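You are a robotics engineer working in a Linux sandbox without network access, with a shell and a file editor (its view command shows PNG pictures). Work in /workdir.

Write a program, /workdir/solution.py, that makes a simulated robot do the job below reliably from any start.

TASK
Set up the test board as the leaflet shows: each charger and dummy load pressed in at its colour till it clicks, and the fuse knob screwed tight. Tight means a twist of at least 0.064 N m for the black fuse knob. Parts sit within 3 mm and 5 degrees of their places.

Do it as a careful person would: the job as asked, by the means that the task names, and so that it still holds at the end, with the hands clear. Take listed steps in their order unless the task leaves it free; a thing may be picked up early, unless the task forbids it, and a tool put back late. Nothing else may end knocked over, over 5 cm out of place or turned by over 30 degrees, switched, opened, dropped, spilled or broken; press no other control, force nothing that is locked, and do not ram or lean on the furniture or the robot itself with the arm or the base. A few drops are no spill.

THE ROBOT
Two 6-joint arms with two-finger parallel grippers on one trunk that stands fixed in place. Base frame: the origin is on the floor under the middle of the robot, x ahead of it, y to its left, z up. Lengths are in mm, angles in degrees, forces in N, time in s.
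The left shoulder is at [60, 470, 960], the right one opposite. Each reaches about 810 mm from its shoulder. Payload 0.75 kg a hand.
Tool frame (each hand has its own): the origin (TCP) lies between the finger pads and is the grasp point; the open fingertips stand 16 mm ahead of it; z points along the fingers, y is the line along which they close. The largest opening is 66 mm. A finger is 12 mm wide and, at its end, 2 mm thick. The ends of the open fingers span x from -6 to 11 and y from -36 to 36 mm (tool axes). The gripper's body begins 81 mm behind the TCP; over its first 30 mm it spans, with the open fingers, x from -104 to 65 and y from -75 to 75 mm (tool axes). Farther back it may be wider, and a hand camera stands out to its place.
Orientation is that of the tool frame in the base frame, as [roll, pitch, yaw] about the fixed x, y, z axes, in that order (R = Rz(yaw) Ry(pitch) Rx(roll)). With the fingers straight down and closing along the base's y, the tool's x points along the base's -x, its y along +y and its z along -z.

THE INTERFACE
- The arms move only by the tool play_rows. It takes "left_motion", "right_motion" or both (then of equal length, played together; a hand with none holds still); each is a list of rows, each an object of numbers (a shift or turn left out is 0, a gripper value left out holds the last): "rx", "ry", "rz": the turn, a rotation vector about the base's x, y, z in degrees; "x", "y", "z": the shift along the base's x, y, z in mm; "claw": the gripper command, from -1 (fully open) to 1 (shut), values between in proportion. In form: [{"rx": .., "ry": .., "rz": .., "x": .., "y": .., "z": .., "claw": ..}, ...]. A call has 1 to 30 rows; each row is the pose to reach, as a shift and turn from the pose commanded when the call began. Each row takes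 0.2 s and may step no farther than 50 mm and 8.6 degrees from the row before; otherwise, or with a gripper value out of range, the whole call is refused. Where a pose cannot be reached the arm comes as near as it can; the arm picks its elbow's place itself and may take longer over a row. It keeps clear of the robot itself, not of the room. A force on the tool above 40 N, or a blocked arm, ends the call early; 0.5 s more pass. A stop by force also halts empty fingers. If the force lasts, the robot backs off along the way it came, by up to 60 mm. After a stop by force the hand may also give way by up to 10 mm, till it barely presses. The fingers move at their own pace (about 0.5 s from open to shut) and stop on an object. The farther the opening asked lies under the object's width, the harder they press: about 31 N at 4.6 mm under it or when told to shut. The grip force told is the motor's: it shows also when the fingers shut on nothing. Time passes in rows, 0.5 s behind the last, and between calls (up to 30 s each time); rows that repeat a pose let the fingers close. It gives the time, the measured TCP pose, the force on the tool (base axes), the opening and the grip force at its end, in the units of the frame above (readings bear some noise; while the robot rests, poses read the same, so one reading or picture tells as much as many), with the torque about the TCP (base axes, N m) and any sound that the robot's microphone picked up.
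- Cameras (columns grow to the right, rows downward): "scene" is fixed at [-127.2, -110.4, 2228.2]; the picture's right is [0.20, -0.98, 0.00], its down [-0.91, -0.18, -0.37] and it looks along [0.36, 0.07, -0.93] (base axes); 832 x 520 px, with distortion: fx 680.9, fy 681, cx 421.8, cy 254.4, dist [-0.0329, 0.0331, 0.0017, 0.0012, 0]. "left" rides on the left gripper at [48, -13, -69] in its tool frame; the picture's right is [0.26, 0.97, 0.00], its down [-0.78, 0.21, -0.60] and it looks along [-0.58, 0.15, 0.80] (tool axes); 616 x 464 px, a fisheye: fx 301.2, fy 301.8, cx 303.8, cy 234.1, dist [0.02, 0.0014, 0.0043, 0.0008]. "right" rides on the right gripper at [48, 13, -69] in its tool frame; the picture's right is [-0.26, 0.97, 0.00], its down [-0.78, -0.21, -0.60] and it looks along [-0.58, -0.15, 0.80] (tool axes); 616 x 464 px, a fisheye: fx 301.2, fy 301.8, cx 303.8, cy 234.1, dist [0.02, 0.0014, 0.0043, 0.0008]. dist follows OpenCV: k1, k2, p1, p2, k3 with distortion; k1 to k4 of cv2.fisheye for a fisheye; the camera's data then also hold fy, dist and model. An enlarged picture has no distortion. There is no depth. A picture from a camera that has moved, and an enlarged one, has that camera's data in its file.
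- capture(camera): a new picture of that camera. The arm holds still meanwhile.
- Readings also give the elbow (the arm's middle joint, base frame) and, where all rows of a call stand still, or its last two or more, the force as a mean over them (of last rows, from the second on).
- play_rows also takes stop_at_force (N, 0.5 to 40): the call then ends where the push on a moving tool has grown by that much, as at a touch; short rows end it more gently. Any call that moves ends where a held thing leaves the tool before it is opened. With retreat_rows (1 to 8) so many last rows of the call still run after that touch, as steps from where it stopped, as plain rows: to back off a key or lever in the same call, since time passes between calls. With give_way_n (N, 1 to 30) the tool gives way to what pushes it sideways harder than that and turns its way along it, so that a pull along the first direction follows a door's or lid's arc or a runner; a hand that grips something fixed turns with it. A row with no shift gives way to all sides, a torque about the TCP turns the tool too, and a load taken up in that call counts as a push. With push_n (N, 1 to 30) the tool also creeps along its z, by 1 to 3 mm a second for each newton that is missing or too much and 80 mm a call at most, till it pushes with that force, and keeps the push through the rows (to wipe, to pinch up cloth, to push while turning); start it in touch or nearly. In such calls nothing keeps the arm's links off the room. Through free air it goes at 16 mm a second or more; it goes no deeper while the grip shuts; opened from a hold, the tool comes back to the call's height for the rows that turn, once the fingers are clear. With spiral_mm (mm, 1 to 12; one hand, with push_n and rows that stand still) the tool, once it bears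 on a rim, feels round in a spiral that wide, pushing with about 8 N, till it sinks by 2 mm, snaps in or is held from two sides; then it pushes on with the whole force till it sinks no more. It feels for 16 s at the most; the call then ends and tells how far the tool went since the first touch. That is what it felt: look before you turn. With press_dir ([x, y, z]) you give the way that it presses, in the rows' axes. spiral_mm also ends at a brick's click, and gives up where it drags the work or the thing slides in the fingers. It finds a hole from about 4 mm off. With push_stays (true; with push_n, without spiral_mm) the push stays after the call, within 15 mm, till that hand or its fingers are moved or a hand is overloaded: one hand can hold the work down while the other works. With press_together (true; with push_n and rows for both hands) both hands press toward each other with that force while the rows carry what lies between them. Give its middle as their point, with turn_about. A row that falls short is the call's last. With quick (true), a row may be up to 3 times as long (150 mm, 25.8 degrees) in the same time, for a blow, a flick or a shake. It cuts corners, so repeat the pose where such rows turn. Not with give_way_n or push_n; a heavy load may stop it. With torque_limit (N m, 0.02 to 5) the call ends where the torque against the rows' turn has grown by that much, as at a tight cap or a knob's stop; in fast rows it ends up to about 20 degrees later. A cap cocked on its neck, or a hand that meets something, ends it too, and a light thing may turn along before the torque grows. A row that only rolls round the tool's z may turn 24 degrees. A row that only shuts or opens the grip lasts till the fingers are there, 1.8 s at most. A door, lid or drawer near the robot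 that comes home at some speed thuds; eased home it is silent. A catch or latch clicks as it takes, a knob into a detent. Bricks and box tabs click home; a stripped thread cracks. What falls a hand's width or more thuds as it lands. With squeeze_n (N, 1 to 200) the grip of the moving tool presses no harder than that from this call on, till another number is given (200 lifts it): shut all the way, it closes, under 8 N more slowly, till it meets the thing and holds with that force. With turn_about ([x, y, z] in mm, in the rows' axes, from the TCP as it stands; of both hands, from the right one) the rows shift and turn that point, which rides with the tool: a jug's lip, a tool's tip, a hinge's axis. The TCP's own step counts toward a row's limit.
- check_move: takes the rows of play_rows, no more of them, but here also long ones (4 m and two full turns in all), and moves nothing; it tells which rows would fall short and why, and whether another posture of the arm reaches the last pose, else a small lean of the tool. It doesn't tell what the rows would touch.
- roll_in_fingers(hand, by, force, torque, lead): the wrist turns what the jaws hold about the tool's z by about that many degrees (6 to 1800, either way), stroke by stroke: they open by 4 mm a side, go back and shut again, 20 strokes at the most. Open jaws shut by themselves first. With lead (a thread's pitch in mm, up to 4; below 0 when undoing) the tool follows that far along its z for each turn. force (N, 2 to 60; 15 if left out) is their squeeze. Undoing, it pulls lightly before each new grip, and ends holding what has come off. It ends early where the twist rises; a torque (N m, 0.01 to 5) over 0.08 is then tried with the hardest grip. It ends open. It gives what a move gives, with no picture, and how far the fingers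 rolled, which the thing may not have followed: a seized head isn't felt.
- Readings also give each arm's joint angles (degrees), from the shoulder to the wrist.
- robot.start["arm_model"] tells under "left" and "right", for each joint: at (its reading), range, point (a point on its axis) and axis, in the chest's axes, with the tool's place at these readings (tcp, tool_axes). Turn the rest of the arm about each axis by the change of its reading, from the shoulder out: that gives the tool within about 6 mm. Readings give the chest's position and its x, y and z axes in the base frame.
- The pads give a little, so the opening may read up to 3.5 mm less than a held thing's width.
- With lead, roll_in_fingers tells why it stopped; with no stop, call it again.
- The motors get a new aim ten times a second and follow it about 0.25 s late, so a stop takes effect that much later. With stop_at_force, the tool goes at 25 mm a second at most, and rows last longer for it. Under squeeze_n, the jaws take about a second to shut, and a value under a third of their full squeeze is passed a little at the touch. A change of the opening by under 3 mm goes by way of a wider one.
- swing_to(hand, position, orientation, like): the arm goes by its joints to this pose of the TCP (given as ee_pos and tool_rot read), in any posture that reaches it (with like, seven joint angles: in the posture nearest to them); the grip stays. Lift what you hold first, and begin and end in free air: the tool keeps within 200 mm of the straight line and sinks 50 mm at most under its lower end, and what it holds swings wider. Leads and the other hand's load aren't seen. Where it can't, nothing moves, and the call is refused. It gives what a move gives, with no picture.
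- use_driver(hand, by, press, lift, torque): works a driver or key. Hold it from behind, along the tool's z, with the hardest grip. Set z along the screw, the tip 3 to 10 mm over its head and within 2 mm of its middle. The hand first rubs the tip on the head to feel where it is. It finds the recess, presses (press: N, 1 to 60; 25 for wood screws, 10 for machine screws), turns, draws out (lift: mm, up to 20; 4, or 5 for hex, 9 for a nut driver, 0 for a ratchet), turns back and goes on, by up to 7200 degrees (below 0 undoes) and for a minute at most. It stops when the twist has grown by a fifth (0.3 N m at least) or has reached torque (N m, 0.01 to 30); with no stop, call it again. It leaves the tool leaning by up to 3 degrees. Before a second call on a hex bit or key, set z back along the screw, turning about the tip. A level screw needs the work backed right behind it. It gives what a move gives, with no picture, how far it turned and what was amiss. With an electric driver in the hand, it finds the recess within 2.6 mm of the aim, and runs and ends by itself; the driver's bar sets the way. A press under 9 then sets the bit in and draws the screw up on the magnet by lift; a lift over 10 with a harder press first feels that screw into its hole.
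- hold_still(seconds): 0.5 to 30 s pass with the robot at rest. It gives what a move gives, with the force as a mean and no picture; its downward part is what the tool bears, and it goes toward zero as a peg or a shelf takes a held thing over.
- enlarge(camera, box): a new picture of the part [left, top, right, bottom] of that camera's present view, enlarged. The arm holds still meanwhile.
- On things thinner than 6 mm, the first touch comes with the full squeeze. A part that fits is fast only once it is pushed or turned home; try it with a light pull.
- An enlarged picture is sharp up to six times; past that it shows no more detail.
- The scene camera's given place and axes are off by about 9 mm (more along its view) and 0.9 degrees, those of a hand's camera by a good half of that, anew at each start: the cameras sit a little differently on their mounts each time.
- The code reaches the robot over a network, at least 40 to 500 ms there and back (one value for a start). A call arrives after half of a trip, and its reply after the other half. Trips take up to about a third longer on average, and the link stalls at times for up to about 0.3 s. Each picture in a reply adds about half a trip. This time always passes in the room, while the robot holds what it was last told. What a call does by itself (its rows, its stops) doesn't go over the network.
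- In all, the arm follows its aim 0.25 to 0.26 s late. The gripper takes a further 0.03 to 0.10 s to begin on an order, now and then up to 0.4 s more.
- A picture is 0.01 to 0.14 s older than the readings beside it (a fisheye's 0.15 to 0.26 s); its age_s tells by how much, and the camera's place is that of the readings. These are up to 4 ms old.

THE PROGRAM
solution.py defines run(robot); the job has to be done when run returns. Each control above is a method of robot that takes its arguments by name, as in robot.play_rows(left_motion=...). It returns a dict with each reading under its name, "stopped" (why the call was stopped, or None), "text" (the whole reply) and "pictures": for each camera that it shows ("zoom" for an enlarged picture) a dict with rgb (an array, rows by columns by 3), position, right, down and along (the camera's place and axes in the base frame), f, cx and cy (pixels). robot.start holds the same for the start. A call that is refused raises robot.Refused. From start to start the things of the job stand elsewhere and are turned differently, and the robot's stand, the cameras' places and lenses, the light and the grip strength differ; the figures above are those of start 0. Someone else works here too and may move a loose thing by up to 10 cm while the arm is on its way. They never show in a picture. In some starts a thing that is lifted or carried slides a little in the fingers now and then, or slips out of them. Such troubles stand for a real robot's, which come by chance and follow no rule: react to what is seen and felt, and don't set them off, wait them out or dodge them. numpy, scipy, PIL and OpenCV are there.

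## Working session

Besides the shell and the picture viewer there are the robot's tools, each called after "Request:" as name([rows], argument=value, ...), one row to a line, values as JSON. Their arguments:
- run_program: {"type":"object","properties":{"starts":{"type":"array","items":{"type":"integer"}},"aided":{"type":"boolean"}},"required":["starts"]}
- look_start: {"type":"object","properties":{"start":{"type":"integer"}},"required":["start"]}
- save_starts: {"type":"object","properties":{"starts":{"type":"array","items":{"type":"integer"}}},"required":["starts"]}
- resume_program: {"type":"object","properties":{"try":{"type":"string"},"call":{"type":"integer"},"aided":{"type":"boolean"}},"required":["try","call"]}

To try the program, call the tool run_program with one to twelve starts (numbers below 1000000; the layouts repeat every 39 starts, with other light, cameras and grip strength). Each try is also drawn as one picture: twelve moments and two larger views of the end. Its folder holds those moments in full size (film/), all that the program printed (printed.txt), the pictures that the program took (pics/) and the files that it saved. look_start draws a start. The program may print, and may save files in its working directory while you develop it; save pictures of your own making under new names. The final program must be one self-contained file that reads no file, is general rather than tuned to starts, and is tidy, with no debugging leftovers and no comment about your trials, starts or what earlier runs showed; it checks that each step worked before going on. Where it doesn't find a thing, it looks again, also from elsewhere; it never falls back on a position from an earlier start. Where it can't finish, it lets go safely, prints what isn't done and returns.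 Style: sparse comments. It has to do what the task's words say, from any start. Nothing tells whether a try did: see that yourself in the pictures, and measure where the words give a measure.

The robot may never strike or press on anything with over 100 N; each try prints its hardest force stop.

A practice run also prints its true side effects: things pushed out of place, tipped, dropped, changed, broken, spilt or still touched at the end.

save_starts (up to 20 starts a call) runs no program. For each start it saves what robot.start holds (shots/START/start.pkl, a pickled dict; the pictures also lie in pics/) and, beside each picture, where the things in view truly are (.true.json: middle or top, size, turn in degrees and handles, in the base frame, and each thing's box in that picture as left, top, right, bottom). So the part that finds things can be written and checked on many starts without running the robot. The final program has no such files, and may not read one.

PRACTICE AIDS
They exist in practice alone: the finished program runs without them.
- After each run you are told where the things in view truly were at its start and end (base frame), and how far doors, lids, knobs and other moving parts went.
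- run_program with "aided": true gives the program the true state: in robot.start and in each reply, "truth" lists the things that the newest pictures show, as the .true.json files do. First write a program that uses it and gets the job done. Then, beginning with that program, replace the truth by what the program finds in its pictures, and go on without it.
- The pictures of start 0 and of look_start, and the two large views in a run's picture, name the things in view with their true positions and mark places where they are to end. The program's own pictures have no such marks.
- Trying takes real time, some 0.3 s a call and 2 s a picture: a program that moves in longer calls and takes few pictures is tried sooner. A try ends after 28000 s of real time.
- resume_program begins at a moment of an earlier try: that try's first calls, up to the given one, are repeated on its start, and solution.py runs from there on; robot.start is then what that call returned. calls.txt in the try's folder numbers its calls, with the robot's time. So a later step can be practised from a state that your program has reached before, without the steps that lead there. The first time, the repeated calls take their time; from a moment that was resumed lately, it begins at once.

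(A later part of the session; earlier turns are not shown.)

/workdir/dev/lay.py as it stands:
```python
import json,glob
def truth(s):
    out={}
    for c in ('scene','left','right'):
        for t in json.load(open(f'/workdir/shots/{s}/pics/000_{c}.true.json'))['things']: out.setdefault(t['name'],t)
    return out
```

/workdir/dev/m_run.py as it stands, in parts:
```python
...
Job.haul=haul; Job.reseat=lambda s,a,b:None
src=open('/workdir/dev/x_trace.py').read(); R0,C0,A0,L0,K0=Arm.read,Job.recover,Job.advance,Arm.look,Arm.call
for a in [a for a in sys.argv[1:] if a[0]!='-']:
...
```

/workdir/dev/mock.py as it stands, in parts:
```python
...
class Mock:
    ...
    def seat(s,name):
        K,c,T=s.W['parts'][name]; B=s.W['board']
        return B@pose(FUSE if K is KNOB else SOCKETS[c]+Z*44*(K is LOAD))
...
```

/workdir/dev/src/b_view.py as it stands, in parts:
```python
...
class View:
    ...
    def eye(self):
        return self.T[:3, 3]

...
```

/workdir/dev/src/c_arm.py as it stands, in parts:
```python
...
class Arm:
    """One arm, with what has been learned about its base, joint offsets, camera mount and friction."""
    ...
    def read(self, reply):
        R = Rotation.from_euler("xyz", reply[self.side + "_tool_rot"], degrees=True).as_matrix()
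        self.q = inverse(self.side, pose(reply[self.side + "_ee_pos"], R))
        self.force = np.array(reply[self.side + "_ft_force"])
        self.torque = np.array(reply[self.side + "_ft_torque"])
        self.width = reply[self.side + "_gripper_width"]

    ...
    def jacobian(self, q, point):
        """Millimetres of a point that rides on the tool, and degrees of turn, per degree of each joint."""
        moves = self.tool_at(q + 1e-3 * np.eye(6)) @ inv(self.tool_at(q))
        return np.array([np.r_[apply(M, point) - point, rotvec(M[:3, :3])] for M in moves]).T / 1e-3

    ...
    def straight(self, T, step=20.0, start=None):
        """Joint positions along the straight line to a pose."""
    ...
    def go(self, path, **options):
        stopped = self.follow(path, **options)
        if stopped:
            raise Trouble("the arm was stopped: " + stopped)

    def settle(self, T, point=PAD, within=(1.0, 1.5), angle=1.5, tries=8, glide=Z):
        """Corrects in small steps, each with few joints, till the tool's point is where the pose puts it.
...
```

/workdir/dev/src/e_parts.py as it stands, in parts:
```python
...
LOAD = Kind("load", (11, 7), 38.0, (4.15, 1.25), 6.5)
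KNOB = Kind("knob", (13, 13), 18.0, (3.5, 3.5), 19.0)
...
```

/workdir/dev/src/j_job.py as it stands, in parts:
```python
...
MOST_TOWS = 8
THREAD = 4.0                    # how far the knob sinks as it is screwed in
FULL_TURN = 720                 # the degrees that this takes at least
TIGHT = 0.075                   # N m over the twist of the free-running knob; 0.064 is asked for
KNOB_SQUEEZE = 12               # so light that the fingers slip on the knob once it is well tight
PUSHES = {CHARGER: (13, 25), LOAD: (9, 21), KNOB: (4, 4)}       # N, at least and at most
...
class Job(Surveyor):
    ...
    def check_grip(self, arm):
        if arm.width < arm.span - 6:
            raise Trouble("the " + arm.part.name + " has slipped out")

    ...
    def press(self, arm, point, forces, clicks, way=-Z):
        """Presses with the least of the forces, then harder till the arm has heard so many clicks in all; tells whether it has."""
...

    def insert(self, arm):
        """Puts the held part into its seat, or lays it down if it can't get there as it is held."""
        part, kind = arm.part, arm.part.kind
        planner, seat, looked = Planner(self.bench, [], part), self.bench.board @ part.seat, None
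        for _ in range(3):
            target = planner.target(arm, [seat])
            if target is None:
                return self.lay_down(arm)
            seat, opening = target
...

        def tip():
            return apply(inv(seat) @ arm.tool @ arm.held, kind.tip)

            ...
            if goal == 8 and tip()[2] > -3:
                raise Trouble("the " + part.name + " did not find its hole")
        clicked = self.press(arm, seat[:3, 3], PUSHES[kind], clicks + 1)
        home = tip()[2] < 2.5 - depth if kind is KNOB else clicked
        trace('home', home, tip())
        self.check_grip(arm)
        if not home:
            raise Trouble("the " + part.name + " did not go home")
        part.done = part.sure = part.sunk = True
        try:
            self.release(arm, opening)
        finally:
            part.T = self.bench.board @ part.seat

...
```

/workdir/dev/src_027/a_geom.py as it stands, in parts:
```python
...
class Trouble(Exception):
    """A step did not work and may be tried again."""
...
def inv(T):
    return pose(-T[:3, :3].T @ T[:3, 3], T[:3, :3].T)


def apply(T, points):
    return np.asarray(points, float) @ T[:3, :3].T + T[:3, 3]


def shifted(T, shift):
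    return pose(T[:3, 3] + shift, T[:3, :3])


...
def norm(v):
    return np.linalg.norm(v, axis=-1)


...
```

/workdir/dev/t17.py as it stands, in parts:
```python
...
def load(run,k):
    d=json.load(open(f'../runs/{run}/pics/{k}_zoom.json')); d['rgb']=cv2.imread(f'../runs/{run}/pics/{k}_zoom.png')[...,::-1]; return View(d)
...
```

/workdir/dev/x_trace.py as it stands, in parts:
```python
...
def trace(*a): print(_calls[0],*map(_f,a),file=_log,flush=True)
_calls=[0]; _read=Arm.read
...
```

```bash
cd /workdir/dev; sed -n 80,200p mock.py | cut -c1-260; cat ed.py m_all.sh build.sh; cat oracle.py | cut -c1-220
```

```text
                for P in t.parts: P.T=s.W['parts'][P.name][2] if P.name!=name else None
                t.bare=s.ground
                if Relief(t.heights(),(44,)).room(pose((*p,755)),np.zeros((1,3))): break
            R=rot(Z*s.rng.uniform(0,360))@rot(X*90); s.W['parts'][name][2]=pose(np.r_[p,750+K.half[1]]-R@K.middle,R)
        elif gap(T,s.seat(name))[0]>8: s.W['parts'][name][2]=shifted(T,Z*(750-apply(T,K.hull)[:,2].min()))
    def step(s,side,cmd,claw):
        old=s.q[side]; s.cmd[side]=cmd; out=norm((chain(side,cmd)[1]-shoulder(side))[:2])/400-1
        aim=cmd+np.array([0,.68*out+.5,.3,0,0,0]); f=FRICTION*(1,1+.6*out,1,1,1,1); q=np.clip(old,aim-f,aim+f); q=q+(q!=old)*s.rng.normal(size=6)*.03
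        s.q[side]=q; h=s.hold[side]
        if h:
            K,c,T0=s.W['parts'][h[0]]; T=s.tool(side)@h[1]; S=s.seat(h[0]); e=inv(S)@T; inside=K.stem-(inv(S)@T0)[2,3]>2 and norm((inv(S)@T0)[:2,3])<3
            if K is KNOB and inside and abs(q[5]-old[5])>2:
                s.turn+=q[5]-old[5]; s.twist=.15 if s.turn>735 else .01; s.turn=min(s.turn,736); s.W['parts'][h[0]][2]=shifted(S,Z*4*(1-s.turn/736)); h[1]=inv(s.tool(side))@s.W['parts'][h[0]][2]
            else:
                if (norm(e[:2,3])<20 or inside) and e[2,3]<K.stem:
                    p0,p1=apply(inv(S)@T0,K.tip),apply(e,K.tip); ok=inside or norm((p0+(p1-p0)*np.clip(p0[2]/max(p0[2]-p1[2],1e-6),0,1))[:2])<(2 if K is KNOB else 1.4); floor=(4*(1-s.turn/736) if K is KNOB else 0) if ok else K.stem
                    if ok and e[2,3]<-6 and K is not KNOB and h[0] not in s.snapped: s.snapped.add(h[0]); s.heard.append('snap')
                    if ok: yaw=heading(e[:3,0]); T=S@flat_pose(0,0,max(e[2,3],floor),yaw if K is KNOB else 180*round(yaw/180))
                    else: T=shifted(T,Z*(floor-e[2,3]))
                    s.q[side]=inverse(side,T@inv(h[1]))-s.off[side]
                s.W['parts'][h[0]][2]=T; up=T[2,3]>830 and e[2,3]>K.stem+5; s.carried+=up
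                if up and s.events.get(s.carried)=='slip': s.drop(side,40); return 'the held thing has left the hand'
                if up and s.events.get(s.carried)=='slide': h[1]=turned(shifted(h[1],Z*3),Y*6,PAD)
        if claw is not None:
            w=(1-claw)/2*66
            if h and w>s.w[side]+1: s.drop(side)
            elif h: w=s.w[side]
            elif w<s.w[side]:
                for n,(K,c,T) in s.W['parts'].items():
                    H=inv(s.tool(side))@T; p=apply(inv(H),PAD); k=np.abs(H[1,:3]).argmax()
                    if np.all((p>K.low-1)&(p<K.high+1)) and w<(K.high-K.low)[k]:
                        w=(K.high-K.low)[k]; y=unit(H[1,:3]*(1,1,0)) @ H[:3,:3].T if K is KNOB else H[:3,k]*np.sign(H[1,k]); H=turned(H,turn_onto(y,Y),PAD); H[1,3]-=apply(H,K.middle)[1]; s.hold[side]=[n,H]
            s.w[side]=w
        n=len(s.hits); s.check(side)
        if len(s.hits)>n:
            import inspect; trace('HIT',s.hits[n:],side,s.tool_now[:3,3],[f.function for f in inspect.stack()[3:9]])
    def play_rows(s,left_motion=None,right_motion=None,**o):
        M={k:m for k,m in (('left',left_motion),('right',right_motion)) if m}; T0={k:forward(k,s.cmd[k]) for k in M}; s.twist=0
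        for i in range(len(left_motion or right_motion)):
            s.time+=.2
            for k,m in M.items():
                r=m[i]; T=pose(T0[k][:3,3]+(r['x'],r['y'],r['z']),rot([r['rx'],r['ry'],r['rz']])@T0[k][:3,:3]); d,a=gap(T,forward(k,s.cmd[k]))
                if d>50 or a>(24 if d<.01 else 8.6) or len(m)>30: raise Refused('row too long')
                stop=s.step(k,inverse(k,T),r.get('claw'))
                if stop: return s.reply(stop)
        s.time+=.8; return s.reply()
    def enlarge(s,camera,box):
        s.pics+=1; lens=s.start['pictures'][camera]; l,t,r,b=box; k=min(616/(r-l),464/(b-t)); size=np.array([616,616]); l,r=(l+r)/2-max(r-l,b-t)/2,(l+r)/2+max(r-l,b-t)/2
        d=(np.array([l+r,t+b])/2-(lens['cx'],lens['cy']))/lens['f']; R=rot(np.degrees(np.r_[-d[1],d[0],0]))
        told=s.cam[camera][0]@pose(R=R); f=size[0]/2/np.tan((r-l)/2/lens['f'])
        def pic(T,rgb,m=1): return dict(rgb=rgb,f=f*m,cx=size[0]*m/2-.5,cy=size[1]*m/2-.5,position=T[:3,3],right=T[:3,0],down=T[:3,1],along=T[:3,2])
        v=View(pic(s.tool(camera)@s.cam[camera][1]@told,np.zeros((size[1]*2,size[0]*2,3),np.uint8),2)); im=s.render(v,camera)
        im=cv2.resize(im,tuple(size),interpolation=cv2.INTER_AREA); im=np.clip(cv2.GaussianBlur(im,(0,0),.6)+s.rng.normal(size=im.shape)*1.5,0,255).astype(np.uint8)
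        out=s.reply(); out['pictures']['zoom']=pic(forward(camera,s.q[camera])@told,im); s.last=im; return out
    def render(s,v,side):
        u=np.stack(np.meshgrid(np.arange(0,v.size[0],2),np.arange(0,v.size[1],2)),-1); rays=np.dstack([(u-v.centre)/v.f,np.ones(u.shape[:2])])@v.T[:3,:3].T
        p=v.eye+rays*((750-v.eye[2])/np.minimum(rays[...,2:],-1e-3)); im=np.where(s.ground[cells(p)][...,None],PAINT['bench'],PAINT['wall']).astype(np.uint8); im=cv2.resize(im,tuple(v.size))
        def poly(P,c,k=1):
            P=P[(P-v.eye)@v.T[:3,2]>3]
            if len(P)>2: cv2.fillConvexPoly(im,np.round(v.outline(P)*8).astype(np.int32),tuple(float(a*k) for a in PAINT[c]),shift=3)
        def box(T,lo,hi,c):
            C=corners(lo,hi); e=apply(inv(T),v.eye)
            for k in range(3):
                for b,sg in ((lo,-1),(hi,1)):
                    if (e[k]-b[k])*sg>0: poly(apply(T,C[C[:,k]==b[k]]),c,.72+.28*T[2,k]*sg+.08*T[0,k]*sg)
        def rod(T,foot,r,l,c):
            A=[apply(T,circle(np.array(foot)+Z*z,r,28)[:,:3]) for z in(0,l)]; poly(np.vstack(A),c,.7); e=apply(inv(T),v.eye)[2]-foot[2]
            if e>l or e<0: poly(A[int(e>l)],c)
        flat=lambda T,c,h,col:poly(apply(T,corners(c-(*h,0),c+(*h,0))),col); dot=lambda T,c,r,col:poly(apply(T,circle(c,r,20)[:,:3]),col)
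        def board(B):
            box(B,*BOARD_BOX[[0,-1]],'grey'); dot(B,FUSE,15.8,'black')
            for c,k in SOCKETS.items(): flat(B,k-.11*Y,(24.26,20.3),'white'); flat(B,k-36.13*Y,(24.49,7.5),c); dot(B,k-9.5*X,3.15,'black'); dot(B,k+9.5*X,3.15,'black')
        def part(K,c,T):
            e=apply(inv(T),v.eye); z=T[2,3]; sunk=T[2,2]>.95 and apply(T,K.tip)[2]<775 and z>772 or T[2,2]>.95 and gap(T,s.seat(c+' '+K.name))[0]<5
            def stem():
                if sunk: return
                if K is CHARGER: [rod(T,X*x+K.tip,2,19,'metal') for x in(-9.5,9.5)]
                elif K is LOAD: box(T,*K.stem_box[[0,-1]],'metal')
                else: rod(T,K.tip,2.5,11,'metal'); rod(T,-8*Z,5,8,'fin')
            if e[2]>0: stem()
            if K is KNOB: rod(T,Z*0,13,18,c)
            elif K is CHARGER:
                box(T,K.low,K.high,c)
                if e[2]>44: flat(T,Z*44,(6.6,3.3),'grey')
            else:
                L=[(0,12,c),(34,38,c)]+[(z-.7,z+.7,'fin') for z in range(15,32,4)]; box(T,np.array([-9,-5,12.]),np.array([9,5,34.]),'black')
                for a,b,col in sorted(L,key=lambda l:-abs(l[0]-e[2])): box(T,np.r_[-K.half,a],np.r_[K.half,b],col)
            if e[2]<=0: stem()
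        items=[(0,lambda T=T:box(T,*BLOCK_BOX[[0,-1]],'block'),apply(T,BLOCK_BOX),T,BLOCK_BOX) for T in s.W['blocks']]+[(0,lambda:board(s.W['board']),None,s.W['board'],BOARD_BOX)]
        if s.W['roll'] is not None: R=s.W['roll']; items.append((0,lambda:(rod(R,-48*Z,60,48,'yellow'),dot(R,Z*0,38,'wall'),dot(R,-Z*20,25,'bench')),None,R,corners((-45,-45,-48),(45,45,0))))
        ps=sorted(s.W['parts'].values(),key=lambda p:-norm(apply(p[2],p[0].middle)-v.eye)); under=lambda p:any(behind_box(apply(inv(T),v.eye),apply(inv(T)@p[2],p[0].body*(.9,.9,.8)+Z*3),*b[[0,-1]]).any() for _,_,_,T,b in items)
        for p in ps:
            if under(p): part(*p)
        for it in items: it[1]()
        for p in ps:
            if not under(p): part(*p)
        for k in(1,-1): poly(apply(s.tool(side),(FINGER_POINTS+Y*s.w[side]/2)*(1,k,1)),'black',1.3)
        return im
def true_job(r):
    job=Job(r); b=job.bench; W=r.W; b.board,b.blocks,b.roll=W['board'],W['blocks'],W['roll']; b.bare=r.ground.copy(); b.seen[:]=True
    for P in b.parts: P.T=W['parts'][P.name][2]; P.sunk=abs(P.T[2,3]-776)<1.5 and P.T[2,2]>.99; P.sure=True
    for sd in b.solids(): b.bare|=cv2.dilate(footprint(sd).astype(np.uint8),disc(2))>0
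    return job
def sub(p,pairs):
    s=open(p).read()
    for a,b in pairs:
        assert s.count(a)==1,(p,a,s.count(a))
        s=s.replace(a,b)
    open(p,'w').write(s)
#!/bin/bash
# m_all.sh ARGS : two mock processes
cd /workdir/dev; export OMP_NUM_THREADS=1 OPENBLAS_NUM_THREADS=1
echo "$@" | tr ' ' '\n' | xargs -P 2 -n 1 python3 m_run.py 2>&1 | sed "s/, 'The board is set up.': 1//; s/{'The board is set up.': 1}//" > /tmp/mk/all.txt; sort -n /tmp/mk/all.txt | cut -c1-330
#!/bin/bash
# build.sh [experiment.py]
cd /workdir/dev; cat src/*.py $1 > ../solution.py; python3 -m py_compile ../solution.py && wc -l ../solution.py
# perception replaced by the mock's truth plus noise
RNG=np.random.default_rng(0); MOCK=[None]
def noisy(T,p=.4,a=.3): return pose(T[:3,3]+RNG.normal(size=3)*p,rot(RNG.normal(size=3)*a)@T[:3,:3])
def mkfit(T,share=.95,n=300):
    f=Fit(T,np.arange(n)<share*n); f.sunk=T[2,2]>.99 and (abs(T[2,3]-776)<1.5 or abs(T[2,3]-795)<1.5); return f
def true_T(part): return MOCK[0].W['parts'][part.name][2]
def shown(view,part): return view.free(view.project(apply(true_T(part),part.kind.shell))).mean()
def _enlarge(s,camera,box):
    s.pics+=1; s.time+=.3; lens=s.start['pictures'][camera]; l,t,r,b=box; h=max(r-l,b-t)/2
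    d=(np.array([l+r,t+b])/2-(lens['cx'],lens['cy']))/lens['f']; T=forward(camera,s.q[camera])@s.cam[camera][0]@pose(R=rot(np.degrees(np.r_[-d[1],d[0],0])))
    out=s.reply(); out['pictures']['zoom']=dict(rgb=np.zeros((616,616,3),np.uint8),f=308/np.tan(h/lens['f']),cx=307.5,cy=307.5,position=T[:3,3],right=T[:3,0],down=T[:3,1],along=T[:3,2]); return out
Mock.enlarge=_enlarge
def _leads(self,views,parts):
    out=[]
    for p in parts:
        for v in views:
            if shown(v,p)>.8:
                f=mkfit(true_T(p)); f.T=noisy(f.T); out.append((1.8,p,f))
    return out
Bench.leads=_leads
def _refine(self,view,part):
    part.sure=shown(view,part)>.3
    if part.sure: part.sunk=mkfit(true_T(part)).sunk; part.T=noisy(true_T(part),.3)
Bench.refine=_refine
def _nb(self,view):
    self.seen[:]=True; self.ground=None; self.bare=MOCK[0].ground.copy()
    for sd in self.solids(): self.bare|=cv2.dilate(footprint(sd).astype(np.uint8),disc(2))>0
Bench.note_bare=_nb
def _fb(self,views): self.blocks=list(MOCK[0].W['blocks']); self.roll=MOCK[0].W['roll']
Bench.find_blocks=_fb; Bench.find_roll=_fb
def search_board(view,near=None,**o): return mkfit(noisy(MOCK[0].W['board'],.2,.03))
def fit_board(view,T,rough=False,**o): return mkfit(noisy(MOCK[0].W['board'],.1,.02))
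def white_of(view,T): return np.zeros(3)
def calibrate(arms,sightings,place): return place
def fit_held(view,part,tool,held): return mkfit(noisy(true_T(part),.1,.1))
def fit_part(view,part,T,stem=True,**o): return mkfit(noisy(true_T(part),.1,.05),n=int(150*shown(view,part))+1)
def align(view,part,guesses,span,level=True): return [(.9*(gap(T,true_T(part))[0]<6),T) for T in guesses]
Bench.shows=lambda self,view,part: gap(true_T(part),part.T)[0]<6
```

```bash
cd /workdir/dev; cat > /tmp/e.py <<'EOF'
import sys; sys.path.insert(0,'/workdir/dev')
from ed import sub
s=open('src/j_job.py').read()
a=s.index("        def tip():\n            return apply(inv(seat)"); b=s.index("        part.done = part.sure = part.sunk = True")
s=s[:a]+"        self.plug_in(arm, seat, entry)\n"+s[b:]
new='''    def plug_in(self, arm, seat, entry):
        """Leads the held part's stem into its hole and presses the part home."""
        part, kind, clicks = arm.part, arm.part.kind, arm.clicks
        sweep = arm.jacobian(arm.q, seat[:3, 3])[:3, 1]
        glide, depth = sweep / sweep[2], kind.stem - THREAD * (kind is KNOB)
        hover = shifted(entry, glide * 4.5 + self.random.normal(0, 0.25 * min(part.failures, 3), 3) * (1, 1, 0))

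        def tip():
            return apply(inv(seat) @ arm.tool @ arm.held, kind.tip)

        def enter(level):
            """Passes a rim by a turn of the shoulder alone, so that no other joint's friction can spoil the aim."""
            miss = arm.settle(shifted(hover, -Z * level), apply(arm.held, kind.tip), (0.5, 2.2), 1.3, 12, glide)
            trace('hover', miss, tip(), arm.q)
            arm.go([arm.q + np.eye(6)[1] * (tip()[2] + level + 3) / -sweep[2] * share for share in (0.3, 0.6, 1)], learn=False)
            trace('in', tip())

        def sink(level):
            arm.go(arm.straight(shifted(arm.tool, -Z * (tip()[2] + level)), 3), learn=False)
            trace('down', level, tip())

        above = shifted(hover, Z * 17)
        arm.go(np.vstack([arm.straight(above, 12), arm.straight(shifted(hover, Z), 5, above)]))
        enter(0)
        sink(min(depth, 8))
        if tip()[2] > -3 and (kind is not LOAD or norm(tip()[:2]) > 3):
            raise Trouble("the " + part.name + " did not find its hole")
        if kind is KNOB:
            enter(FUSE_LENGTH)
        if kind is not LOAD:
            sink(depth)
        clicked = self.press(arm, seat[:3, 3], PUSHES[kind], clicks + 1)
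        trace('home', clicked, tip())
        self.check_grip(arm)
        if not (tip()[2] < 2.5 - depth if kind is KNOB else clicked):
            raise Trouble("the " + part.name + " did not go home")

'''
s=s.replace("    def insert(self, arm):",new+"    def insert(self, arm):")
s=s.replace("FULL_TURN = 720 ","FUSE_LENGTH = 11.0              # of the knob's stem, up to its thread\nFULL_TURN = 720 ")
s=s.replace("THREAD = 4.0                    # how far the knob sinks as it is screwed in\nFUSE_LENGTH = 11.0              # of the knob's stem, up to its thread\n","FUSE_LENGTH = 11.0              # of the knob's stem, up to its thread\nTHREAD = 4.0                    # how far the knob sinks as it is screwed in\n")
open('src/j_job.py','w').write(s)
open('x_trace.py','a').write('''
_play=Arm.play; _plays=[]
def _p(self,commands,width=None,**k):
    import sys
    rec=dict(side=self.side,q0=self.q.copy(),c0=self.command.copy(),cs=np.array(commands),sag=self.sag.copy(),fr=self.friction.copy(),who=[sys._getframe(i).f_code.co_name for i in range(1,5)],held=self.part and self.part.name)
    out=_play(self,commands,width,**k); rec.update(t=_calls[0],q=self.q.copy(),stop=out,force=self.force,torque=self.torque,joints=_last[0][self.side+'_joint angles'] if _last[0] else None); _plays.append(rec)
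    if len(_plays)%10==0: pickle.dump(_plays,open('plays.pkl','wb'))
    return out
Arm.play=_p
_last=[None]; _r2=Arm.read
def _r3(self,reply):
    _last[0]=reply if self.side+'_joint angles' in reply else None; _r2(self,reply)
Arm.read=_r3
''')
EOF
python3 /tmp/e.py; grep -n "def insert" -A32 src/j_job.py; python3 - <<'EOF'
import pickle
st=pickle.load(open('/workdir/shots/0/start.pkl','rb')); print({k:v for k,v in st.items() if k not in('pictures','text','arm_model')})
EOF
./m_all.sh 34 5
```

```text
248:    def insert(self, arm):
249-        """Puts the held part into its seat, or lays it down if it can't get there as it is held."""
250-        part, kind = arm.part, arm.part.kind
251-        planner, seat, looked = Planner(self.bench, [], part), self.bench.board @ part.seat, None
252-        for _ in range(3):
253-            target = planner.target(arm, [seat])
254-            if target is None:
255-                return self.lay_down(arm)
256-            seat, opening = target
257-            entry = shifted(seat, Z * kind.stem) @ inv(arm.held)
258-            if looked is not None and np.all(np.array(gap(entry, looked)) < (12, 9)):
259-                break
260-            self.travel(arm, arm.joints(self.vantage(arm, entry, seat)))
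261-            seat, looked = self.find_seat(self.look_at_held(arm, apply(seat, corners((-45, -45, 0), (45, 45, 0)))), part), entry
262-        else:
263-            raise Trouble("the " + part.name + " keeps shifting between the fingers")
264-
265-        self.plug_in(arm, seat, entry)
266-        part.done = part.sure = part.sunk = True
267-        try:
268-            self.release(arm, opening)
269-        finally:
270-            part.T = self.bench.board @ part.seat
271-
272-    def press_home(self, part):
273-        """Presses on the top of a mounted part that may have come loose."""
274-        top, relief = apply(part.T, Z * part.kind.height), Relief(self.bench.heights([part]), above=4)
275-        tools = np.array([pose(top - R @ FINGERTIP, R) for R in itertools.starmap(
276-            tool_axes, itertools.product(range(0, 360, 20), range(0, 50, 8), (0, 180)))])
277-        merits = np.array([rate(arm, tools, np.array(-8), relief)[0] + 6 * -tools[:, 2, 2] for arm in self.arms])
278-        if merits.max() == -np.inf:
279-            raise Trouble("the " + part.name + " is out of reach")
280-        arm, tool = self.arms[merits.max(1).argmax()], tools[merits.max(0).argmax()]
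{'stopped': None, 'time_s': 0.0, 'left_ee_pos': [334.6, 442.9, 1051.5], 'left_tool_rot': [179.9, -1.1, -180.0], 'left_ft_force': [1.0, -0.8, 0.2], 'left_ft_torque': [0.0, -0.01, 0.03], 'left_gripper_width': 66.1, 'left_grip_force': 0.0, 'left_joint angles': [5.6, -15.0, 0.0, 107.6, 0.1, 88.4, 5.5], 'left_elbow': [40.7, 474.1, 1267.0], 'right_ee_pos': [402.7, -582.2, 967.1], 'right_tool_rot': [179.5, -1.5, 179.9], 'right_ft_force': [0.3, -0.5, 0.3], 'right_ft_torque': [0.01, 0.0, 0.0], 'right_gripper_width': 65.7, 'right_grip_force': 0.0, 'right_joint angles': [-18.1, 3.9, 0.0, 103.3, 0.0, 74.5, -18.0], 'right_elbow': [135.5, -495.5, 1256.3], 'chest position': [-0.0, 0.1, 959.9], 'chest axes': [[1.0, 0.0, 0.0], [0.0, 1.0, 0.0], [0.0, 0.0, 1.0]]}
5 OK  cpu 33 t 717 pics 54 tows 1 grips 15 {'black knob': 2} 
34 OK  cpu 30 t 660 pics 48 tows 1 grips 14  {'there is no way to mount blue charger': 1}
```

```bash
cd /workdir/dev; ./build.sh x_trace.py; (nohup ./m_all.sh $(seq 0 38) > /tmp/all1.txt 2>&1 &)
```

```text
2132 ../solution.py
```

Request:
run_program(starts=[121])

```text
start 121: the program ran to its end; ended at 978 s after 539 calls; force stops 0; side effects: none; picture: runs/033_start121/film.png
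truly, at the start (base frame, mm): test board middle [618.0, 36.0, 772.0], turned 16.0 degrees; red charger middle [601.0, 309.0, 788.0], turned -89.0 degrees; red dummy load middle [481.0, -318.0, 792.0], turned -95.0 degrees; white charger middle [579.0, 455.0, 762.0], turned 85.0 degrees; white dummy load middle [619.0, -262.0, 792.0], turned -95.0 degrees; blue charger middle [712.0, 218.0, 762.0], turned 169.0 degrees; blue dummy load middle [487.0, -250.0, 792.0], turned -95.0 degrees; yellow charger middle [600.0, 377.0, 788.0], turned -89.0 degrees; yellow dummy load middle [547.0, -324.0, 792.0], turned -95.0 degrees; green charger middle [535.0, 307.0, 788.0], turned -89.0 degrees; green dummy load middle [553.0, -256.0, 792.0], turned -95.0 degrees; black fuse knob middle [705.0, -369.0, 769.0], turned 167.0 degrees; load block middle [550.0, -290.0, 763.0], turned -95.0 degrees
truly, at the end (base frame, mm): test board middle [383.0, -168.0, 772.0], turned 70.0 degrees; red charger middle [323.0, -306.0, 808.0], turned -110.0 degrees; red dummy load middle [322.0, -307.0, 855.0], turned -109.0 degrees; white charger middle [343.0, -249.0, 808.0], turned 70.0 degrees; white dummy load middle [343.0, -250.0, 855.0], turned -109.0 degrees; blue charger middle [364.0, -192.0, 808.0], turned -110.0 degrees; blue dummy load middle [364.0, -192.0, 855.0], turned -110.0 degrees; yellow charger middle [384.0, -137.0, 808.0], turned -110.0 degrees; yellow dummy load middle [384.0, -136.0, 855.0], turned -110.0 degrees; green charger middle [404.0, -80.0, 808.0], turned 70.0 degrees; green dummy load middle [404.0, -80.0, 855.0], turned -110.0 degrees; black fuse knob middle [426.0, -21.0, 795.0], turned 115.0 degrees; free end of the full spare tape roll middle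 [424.0, 739.0, 984.0], turned to 0.0 degrees (shut -10.0, open 178.0); full spare tape roll middle [410.0, 800.0, 984.0], turned -90.0 degrees
truly, parts that move: free end of the full spare tape roll turns from -10 (shut) to 178 (open) degrees: 0 at the start, 0 to 0 on the way, 0 at the end; flat adapter box lid turns from 0 (shut) to 170 (open) degrees: -0 at the start, -0 to -0 on the way, -0 at the end; long box lid turns from 0 (shut) to 170 (open) degrees: -0 at the start, -0 to -0 on the way, -0 at the end; small flat box lid turns from 0 (shut) to 170 (open) degrees: -0 at the start, -0 to -0 on the way, -0 at the end; gashed adapter box lid turns from 0 (shut) to 170 (open) degrees: -0 at the start, -0 to -0 on the way, -0 at the end
Trying again: the green charger did not find its hole
Trying again: the green charger did not find its hole
Trying again: the green charger did not find its hole
The board is set up.
```

```bash
cd /workdir; cat runs/033_start121/trace.txt | cut -c1-170; cat /tmp/all1.txt
```

```text
97 --- advance wall 181 cpu 44
144 refined red charger True (2.94 1.52)
151 gripped red charger left 0.83 34.70 (36 36) [-20.52 39.21 82.67 17.26 38.27 -28.49]
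151 plan 24 10.50 False
158 held red charger 0.84 124 [-0.61 -1.13 0.57] [ 0.83 -0.14 -0.17]
158 seat 0.99 178 [ 0.01 0. -0.37] [0.03 0.08 0.07]
163 hover 0.69 [-0.97 1.33 6.02] [-45.35 48.16 56.3 -10.82 57.65 37.6 ]
164 in [ 0.46 -0.3 -2.18]
165 down 8 [ 0.37 0.1 -7.13]
167 down 19.00 [ -0.07 0.13 -14.04]
169 SOUND ['heard: snap']
169 pressed 13 True
169 home True [ -0.03 0.15 -19.78]
174 --- advance wall 302 cpu 51
174 cost now 448.50
174 tow 135.22 red charger right 18 [471.73 -2.32 795. ] [ 325.25 -198.23 795. ] -0.91
194 gripped red charger right 0.72 34.90 [np.float64(36.0)] [ 41.17 56.3 45.21 25.19 67.28 110.81]
196 haul [609.1 22.84 15.7 ] [ 0.86 1.2 -0. ] [-0. -0. -3.] [ 4.61 -0.8 1.92 0.78 2.26 -0.19] 35.00
199 haul [575.01 6.53 17.79] [-2.86 3.65 -0. ] [ 0.44 0.55 -3. ] [ 4.89 -0.58 1.9 0.85 2.51 0.39] 34.90
202 haul [541.86 -13.75 20.62] [ 1.66 0.44 -0. ] [ 0.26 1.31 -3. ] [ 2.84 -0.31 1.65 -0.1 2.85 0.25] 35.00
205 haul [516.49 -39.41 25.12] [ 2.11 1.85 -0. ] [ 0.73 1.67 -3. ] [ 0.37 -0.13 1.33 -1.12 2.78 0.43] 35.00
208 haul [493.85 -65.32 29.29] [ 0.9 -0.06 -0. ] [ 1.47 2.51 -3. ] [-0.36 -0.5 1.95 -1.42 2.2 0.32] 35.00
210 haul [471.8 -92.15 33.11] [ 0.34 -0.44 -0. ] [ 1.7 2.57 -3. ] [-0.87 -0.43 1.98 -1.6 2.25 0.3 ] 35.00
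213 haul [ 451.39 -117.86 36.31] [ 0.66 0.39 -0. ] [ 1.76 2.45 -3. ] [-1.25 -0.18 1.74 -1.6 2.38 0.18] 35.00
217 pressed 18 True
222 expected [ 451.39 -117.86 36.31]
224 found [ 450.77 -110.47 38.28]
224 cost now 130.22
235 refined green charger True (3.24 0.37)
244 gripped green charger left 0.69 35.00 (36 36) [-25.4 28.21 108.19 52.84 20.24 -67.93]
244 plan 34 8.64 False
250 held green charger 0.84 132 [-0.52 -0.39 -1.03] [-0.11 0.49 0.48]
250 seat 0.94 136 [-0.67 -0.95 -0.25] [-0.1 0.15 0.15]
262 hover 0.94 [-0.47 0.93 3.58] [-48.18 54.63 48.16 -1. 44.9 8.18]
264 in [-0.81 1.26 1.77]
265 down 8 [-0.65 1.96 -1.31]
265 TROUBLE the green charger did not find its hole
270 --- advance wall 488 cpu 58
272 held green charger 0.89 141 [ 0.04 -0.12 -0.59] [ 0.11 0.66 -0.02]
272 seat 0.95 136 [-0.64 -0.59 -0.51] [-0.03 0.12 0.18]
280 hover 0.42 [-0.35 1.24 4.89] [-48.35 54.28 48.91 -0.14 43.98 6.63]
281 in [-0.37 0.45 -2.01]
282 down 8 [-0.41 2.29 -2.2 ]
282 TROUBLE the green charger did not find its hole
287 --- advance wall 526 cpu 59
289 held green charger 0.87 138 [ 1.34 0.11 -1. ] [ 0.14 2.25 -0.07]
289 seat 0.97 142 [-0.66 -0.36 -0.68] [0.02 0.14 0.22]
302 hover 1.48 [0.13 2.45 6.89] [-48.42 52.64 52.87 -0.48 38.99 7.7 ]
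304 in [-0.46 3.29 1.69]
305 down 8 [-0.8 6.11 0.21]
305 TROUBLE the green charger did not find its hole
310 --- advance wall 576 cpu 60
315 held green charger 0.87 139 [ 0.27 -0.32 0.41] [ 0.1 0.22 -0.02]
323 --- advance wall 600 cpu 60
333 refined yellow charger True (1.52 1.17)
341 gripped yellow charger left 0.72 34.80 (36 36) [-13.63 33.13 97.88 28.83 19.27 -34.36]
341 plan 34 8.36 False
347 held yellow charger 0.86 134 [-0.29 -0.44 0.43] [-0. 0.61 -0.13]
347 seat 0.97 194 [-0.32 -1.79 0.11] [-0.24 -0.13 -0.25]
350 hover 0.93 [-0.38 1.19 3.59] [-54.38 54.18 48.63 4.75 44.53 -1.09]
351 in [ 0.13 -0.46 -1.84]
353 down 8 [-0.32 -1.03 -6.12]
354 down 19.00 [ -0.19 -1.22 -13.77]
357 SOUND ['heard: snap']
357 pressed 13 True
357 home True [ -0.52 -1.25 -19.69]
361 --- advance wall 673 cpu 64
370 refined white charger True (0.41 0.21)
377 gripped white charger left 0.46 34.90 (36 36) [-2.33 40.13 88.73 1.29 32.97 6.88]
377 plan 110 21.05 True
385 held white charger 0.86 146 [-0.63 1.24 0.28] [-0.03 0.07 -0.12]
393 --- advance wall 726 cpu 69
400 refined white charger True (1.54 0.28)
409 gripped white charger left 0.61 35.60 (36 36) [-17.01 30.46 133.97 -87.75 49. -19.43]
409 plan 41 7.80 False
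420 held white charger 0.86 137 [ 1.41 -0.9 -0.36] [ 0.9 -0.25 -0.18]
420 seat 0.99 162 [-0.63 -1.32 0.06] [-0.09 0.11 0.17]
428 hover 0.88 [0.75 0.98 5.41] [-66.97 54.81 48.68 19.82 40.41 -22.87]
429 in [ 0.22 -0.9 -1.73]
430 down 8 [-0.19 -0.06 -5.95]
432 down 19.00 [ 0.19 0.38 -12.75]
434 SOUND ['heard: snap']
434 pressed 13 True
434 home True [ -0.73 -0.2 -19.15]
439 --- advance wall 816 cpu 72
439 cost now 130.22
448 refined blue charger True (1.13 0.25)
456 gripped blue charger left 0.84 42.90 (44 44) [-25.85 61.8 52.22 25.45 28.68 151.11]
456 plan 90 18.37 True
466 held blue charger 0.78 126 [ 0.95 -0.34 1.06] [-0.09 0.14 -0.13]
475 --- advance wall 880 cpu 77
482 refined blue charger True (1.78 0.46)
489 gripped blue charger left 0.88 35.40 (36 36) [-20.65 41.58 102.99 -41.57 72.85 -30.68]
489 plan 41 8.03 False
497 held blue charger 0.96 153 [ 1.12 -1.12 -0.56] [ 0.57 0.39 -0.42]
497 seat 1.00 78 [-0.6 -1.25 0.05] [-0.07 0.02 0.28]
510 hover 0.83 [0.46 1.17 5.72] [-60.66 50.43 57.72 13.87 33.03 -13.52]
511 in [-0.14 -0.84 -4.39]
512 down 8 [-0.18 -0.47 -6.01]
514 down 19.00 [ 0.61 1.97 -13. ]
516 SOUND ['heard: snap']
516 pressed 13 True
516 home True [ -0.48 1.11 -19.5 ]
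521 --- advance wall 977 cpu 80
527 refined green charger True (2.19 0.79)
533 gripped green charger left 0.77 34.90 (36 36) [ -0.06 17.65 129.82 2.53 34.82 57.01]
533 plan 90 23.12 True
537 held green charger 0.94 147 [-1.57 -0.83 -0.19] [-0.21 -0.97 0.46]
545 --- advance wall 1014 cpu 82
556 refined green charger True (2.08 0.67)
564 gripped green charger left 0.80 35.30 (36 36) [ -8.41 31.44 130.34 -82.87 49.37 -22.93]
564 plan 41 7.94 False
574 held green charger 0.88 141 [ 2.04 -1.43 0.24] [ 1.11 0.97 -0.35]
574 seat 1.00 91 [-0.1 -0.89 -0.39] [-0.04 0.01 0.1 ]
578 hover 0.73 [-0.09 1.37 5.88] [-48.53 48.87 60.74 -0.03 29.98 7.49]
579 in [ 0.36 -0.75 -4.05]
580 down 8 [ 0.12 -0.46 -5.3 ]
582 down 19.00 [ 0.18 0.06 -13.42]
584 SOUND ['heard: snap']
584 pressed 13 True
584 home True [ -0.38 0.47 -19.15]
589 --- advance wall 1095 cpu 86
589 cost now 122.22
589 tow 15.52 green charger left 8 [515.22 -46.87 795. ] [447.74 33.57 795. ] -0.83
599 gripped green charger left 0.36 34.80 [np.float64(36.0)] [-48.4 55.91 49.65 -0.1 42.65 7.48]
600 haul [ 447.38 -103.43 40.77] [-0.21 -2.13 -0. ] [-0. -0. -3.] [ 0.26 -0.71 0.96 0.66 1.76 -0.7 ] 34.80
603 haul [432.72 -79.58 49.59] [-1.11 -2.69 -0. ] [ 0.37 -0.68 -3. ] [ 1.49 -0.68 1.14 0.44 1.83 -0.18] 34.80
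606 haul [417.28 -55.27 58.13] [-0.19 -1.81 -0. ] [ 0.53 -1.32 -3. ] [ 2.19 -0.6 1.42 0.55 1.95 -0.26] 34.90
608 haul [411.56 -48.8 60.81] [ 1.02 -1.07 -0. ] [ 0.77 -1.83 -3. ] [ 0.61 -0.55 1.12 -0.24 1.82 0.28] 34.90
612 pressed 18 True
616 expected [411.56 -48.8 60.81]
629 found [413.3 -49.99 60.21]
629 cost now 9.47
629 tow 8.00 white charger right 10 [ 359.9 -123.13 795. ] [ 340.46 -256.72 795. ] -1.00
645 gripped white charger right 0.37 34.80 [np.float64(36.0)] [49. 30.11 90.81 1.78 57.3 80.18]
647 haul [409.25 -61.02 60.96] [ 1.65 1.83 -0. ] [-0. -0. -3.] [-3.6 -0.34 1.96 -1.6 2.38 -0.83] 35.10
650 haul [399.18 -95.95 63.59] [ 2. -2.48 -0. ] [ 0.63 0.7 -3. ] [-4.18 -0.3 2.08 -2.07 2.37 -0.7 ] 35.20
652 haul [ 390.37 -131.1 66.1 ] [ 2.19 -2.64 -0. ] [ 1.03 0.11 -3. ] [-4.68 -0.23 2. -2.34 2.09 -0.68] 35.80
655 haul [ 382.11 -168.64 68.59] [ 1.2 -0.39 -0. ] [ 1.56 -0.56 -3. ] [-4.53 -0.1 1.88 -2.6 1.71 -0.16] 35.80
657 haul [ 381.13 -177.35 69.41] [ 0.35 1.36 -0. ] [ 1.94 -0.64 -3. ] [-4.8 -0.25 1.63 -2.74 1.31 -0.07] 35.80
661 pressed 18 True
665 expected [ 381.13 -177.35 69.41]
668 found [ 382.1 -171.79 69.49]
668 cost now 1.55
673 refined red load True (1.57 1.28)
681 gripped red load right 0.45 21.20 (22 22) [19.23 30.53 96.01 2.02 51.76 25.98]
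681 plan 0 11.16 False
685 held red load 0.89 117 [ 0.56 -0.21 -0.22] [-0.14 0.24 0.14]
685 seat 0.84 140 [-2.02 -2.52 0.42] [ 1.35 -0.83 0.5 ]
690 hover 0.53 [ 1.69 -1.64 4.88] [ 31.24 -0.31 126. 1.95 51.1 52.34]
691 in [-1.06 0.4 -1.24]
692 down 6.50 [-0.13 -0.31 -4.82]
694 SOUND ['heard: snap']
694 pressed 9 True
694 home True [ 0.31 -0.47 -7.32]
699 --- advance wall 1321 cpu 97
702 refined yellow load True (2.74 2.50)
711 gripped yellow load right 0.62 20.90 (22 22) [16.15 40.63 77.16 1.76 60.76 23.5 ]
711 plan 0 11.12 False
715 held yellow load 0.89 118 [ 0.56 0.26 -0.58] [-0.52 0.04 0.03]
715 seat 0.84 113 [-0.43 -1.81 -0.39] [-0.85 0.4 0.23]
722 hover 0.65 [ 0.91 -0.26 4.89] [45.57 27.09 85.59 1.3 66.52 67.37]
723 in [-0.16 -0.31 -2.62]
725 down 6.50 [ 0.23 -0.39 -5.56]
726 SOUND ['heard: snap']
726 pressed 9 True
726 home True [ 0.48 -0.41 -6.85]
731 --- advance wall 1375 cpu 100
734 refined green load True (3.12 0.62)
742 gripped green load right 0.58 20.80 (22 22) [23.09 45.74 66.99 1.39 65.11 30.61]
742 plan 0 11.20 False
746 held green load 0.91 120 [0.37 0.24 0.26] [-0.44 0.17 0.07]
746 seat 0.86 143 [-0.06 -1.55 0.17] [ 0.41 -0.1 -0.02]
751 hover 0.84 [ 0.84 -0.02 3.15] [47.8 37.41 67.55 2.21 73.57 69.83]
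752 in [-0.02 1.08 -1.18]
754 down 6.50 [-0.2 0.22 -6.22]
755 SOUND ['heard: snap']
755 pressed 9 True
755 home True [ 0.23 -0.01 -7.71]
760 --- advance wall 1421 cpu 102
762 refined blue load True (4.20 4.78)
770 gripped blue load right 0.51 20.80 (22 22) [26.79 35.57 86.54 1.2 55.84 34.82]
770 plan 0 11.18 False
774 held blue load 0.89 118 [ 1.56 0.18 -0.44] [-0.58 0.16 -0.19]
774 seat 0.83 138 [-0.72 -1.21 -0.24] [ 0.27 -0.02 -0.03]
783 hover 1.20 [ 1.91 -0.69 4.84] [ 41.83 17.97 100.29 1.51 60.6 64.01]
784 in [ 1.07 0.47 -1.61]
785 down 6.50 [ 0.68 -0.31 -6.18]
787 SOUND ['heard: snap']
787 pressed 9 True
787 home True [ 0.5 -0.4 -7.18]
792 --- advance wall 1469 cpu 105
794 refined white load True (4.78 0.40)
807 gripped white load right 0.48 21.00 (22 22) [21.83 49.98 59.9 -4.8 57.06 32.11]
807 plan 12 11.03 False
813 held white load 0.91 120 [ 0.47 -0.15 -0.33] [-0.11 0.15 -0.07]
813 seat 0.86 130 [-1.68 -2.76 -0.25] [ 1.5 -1.38 0.32]
816 hover 0.68 [-0.94 0.48 2.96] [ 43.83 4.76 121.18 -13.31 46.2 75.17]
817 in [ 0.47 -0.02 -3. ]
818 SOUND ['heard: snap']
818 down 6.50 [-0.58 -0.18 -6.36]
820 pressed 9 True
820 home True [-1.06 -0.15 -6.86]
824 --- advance wall 1521 cpu 107
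824 cost now 0.13
828 refined black knob True (1.81 6.26)
836 gripped black knob right 0.97 24.70 (26 26) [ 7.43 55.12 55.56 6.37 43.65 -8.92]
836 plan 24 8.84 False
843 held black knob 0.71 74 [-0.05 0.27 1.59] [-0.22 0.31 0.1 ]
843 seat 0.99 71 [-0.24 -1.03 -0.52] [ 0.04 -0.04 0.12]
856 hover 1.36 [-1.38 0.02 5.25] [ 58.78 56.5 42.23 -21.03 82.51 99.09]
857 in [ 2.85 -0.03 -0.91]
858 down 8 [ 3.4 -0.12 -7.43]
870 hover 1.90 [-1.01 0.45 -5.03] [ 58.44 55.95 45.09 -20.46 79.51 99.23]
871 in [ 1.85 0.74 -11.26]
873 down 15.00 [ 0.22 -0.94 -14.4 ]
874 pressed 4 False
874 home False [ 0.2 -1.02 -14.5 ]
883 knob 0.85 82 [ 0.13 -1.34 3.17] 42 right
896 stroke 42 25.10 0.10 0.35 [-0.42 -0.78 -0.07]
899 stroke 84 25.20 0.12 0.30 [-0.62 -0.98 -0.36]
902 stroke 126 24.80 0.14 0.26 [-0.7 -0.58 1.74]
906 stroke 168 24.80 0.13 0.42 [-0.51 -0.27 2. ]
909 stroke 210 24.80 0.11 0.35 [-0.09 0.53 3.69]
913 stroke 252 24.80 0.18 0.56 [0.23 0.62 6.11]
917 stroke 294 24.80 0.11 0.64 [0.33 1.03 5.59]
920 stroke 336 24.90 0.09 0.29 [0.02 0.63 4. ]
924 stroke 378 24.90 0.14 0.35 [-0.09 0.23 2.71]
928 stroke 420 24.90 0.11 0.44 [-0.29 -0.38 2.53]
931 stroke 462 25.00 0.15 0.29 [-0.52 -0.67 1.31]
935 stroke 504 25.00 0.14 0.53 [-0.28 -0.38 4.53]
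938 stroke 546 25.00 0.10 0.22 [-0.08 0.63 4.11]
942 stroke 588 25.00 0.14 0.56 [0.03 1.23 4.1 ]
945 stroke 630 25.00 0.16 0.74 [-0.08 0.83 3.79]
949 stroke 672 25.00 0.13 0.67 [-0.08 0.62 4.6 ]
952 stroke 714 25.00 0.25 0.72 [-0.28 0.53 3.61]
956 stroke 744 24.80 0.30 0.98 [-0.4 0.03 3.21]
960 stroke 774 24.80 0.25 0.81 [-0.39 0.23 3.21]
963 stroke 804 24.80 0.27 0.96 [-0.4 0.43 3.19]
966 stroke 834 24.80 0.23 0.70 [0.46 3.34 6.84]
972 shows green load 0.98 106 [ 1.38 0.19 -0.18]
972 shows yellow load 0.94 102 [ 0.11 -0.14 0.01]
972 shows blue load 0.99 107 [ 1.31 -0.48 -0.12]
972 shows white load 0.95 103 [ 1.14 -1.25 -0. ]
972 shows red load 0.92 110 [ 0.05 -1.64 -0.03]
972 shows green charger 0.94 112 [ 0.01 -0.07 -0.09]
972 shows yellow charger 0.99 124 [ 0.22 0.12 -0.05]
972 shows blue charger 0.98 122 [ 0.16 -0.04 0.02]
972 shows white charger 0.79 99 [ 0.24 0.02 -0.01]
972 shows red charger 0.83 105 [-0.18 -0.42 0.05]
0 OK  cpu 41 t 763 pics 60 tows 2 grips 16 {'black knob': 1} 
1 OK  cpu 45 t 858 pics 56 tows 3 grips 17 {'black knob': 1} {'black knob did not go home': 2}
2 OK  cpu 30 t 650 pics 45 tows 1 grips 13 {'block': 1} 
3 OK  cpu 40 t 670 pics 53 tows 1 grips 15  
4 OK  cpu 41 t 774 pics 50 tows 3 grips 16  
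5 OK  cpu 46 t 717 pics 54 tows 1 grips 15 {'black knob': 2} 
6 OK  cpu 41 t 633 pics 47 tows 1 grips 14 {'block': 6} 
7 OK  cpu 39 t 737 pics 49 tows 3 grips 16 {'board': 1, 'block': 6} {'there is no way to mount black knob': 1}
8 OK  cpu 48 t 868 pics 56 tows 3 grips 17 {'black knob': 1} {'black knob did not go home': 1}
9 OK  cpu 27 t 599 pics 45 tows 0 grips 12  
10 OK  cpu 33 t 658 pics 48 tows 1 grips 14  
11 OK  cpu 39 t 690 pics 50 tows 1 grips 14 {'board': 1} {'black knob did not go home': 1}
12 OK  cpu 36 t 629 pics 45 tows 1 grips 13  
13 OK  cpu 36 t 736 pics 56 tows 1 grips 16  
14 OK  cpu 39 t 686 pics 48 tows 3 grips 15  
15 OK  cpu 43 t 771 pics 53 tows 1 grips 15  
16 OK  cpu 40 t 690 pics 53 tows 1 grips 14  {'black knob keeps shifting between fingers': 1}
17 OK  cpu 43 t 723 pics 56 tows 1 grips 16  
18 OK  cpu 34 t 710 pics 47 tows 3 grips 15  
19 OK  cpu 28 t 629 pics 46 tows 1 grips 13  
20 OK  cpu 32 t 748 pics 52 tows 1 grips 15  
21 OK  cpu 28 t 654 pics 48 tows 1 grips 14  
22 OK  cpu 24 t 622 pics 44 tows 1 grips 13 {'black knob': 2} 
23 OK  cpu 34 t 747 pics 53 tows 1 grips 15  {'black knob did not go home': 1}
24 OK  cpu 36 t 714 pics 51 tows 1 grips 15 {'black knob': 2} 
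25 OK  cpu 31 t 620 pics 48 tows 0 grips 13 {'black knob': 3} 
26 OK  cpu 37 t 772 pics 53 tows 2 grips 16  
27 OK  cpu 27 t 595 pics 45 tows 1 grips 13  
28 OK  cpu 31 t 640 pics 45 tows 2 grips 14  
29 OK  cpu 47 t 718 pics 52 tows 2 grips 16 {'block': 1, 'black knob': 1} {'there is no way to mount blue charger': 1}
30 OK  cpu 48 t 767 pics 54 tows 1 grips 15  {'black knob did not go home': 2}
31 OK  cpu 37 t 649 pics 50 tows 1 grips 14  
32 OK  cpu 62 t 1028 pics 81 tows 2 grips 23  
33 OK  cpu 35 t 637 pics 48 tows 1 grips 14 {'black knob': 4} 
34 OK  cpu 44 t 660 pics 48 tows 1 grips 14  {'there is no way to mount blue charger': 1}
35 OK  cpu 37 t 717 pics 49 tows 1 grips 14 {'table': 7} {'black knob did not go home': 1}
36 OK  cpu 36 t 670 pics 49 tows 1 grips 14  
37 OK  cpu 32 t 757 pics 50 tows 1 grips 14  {'black knob did not go home': 3}
38 OK  cpu 31 t 716 pics 52 tows 1 grips 15  
```

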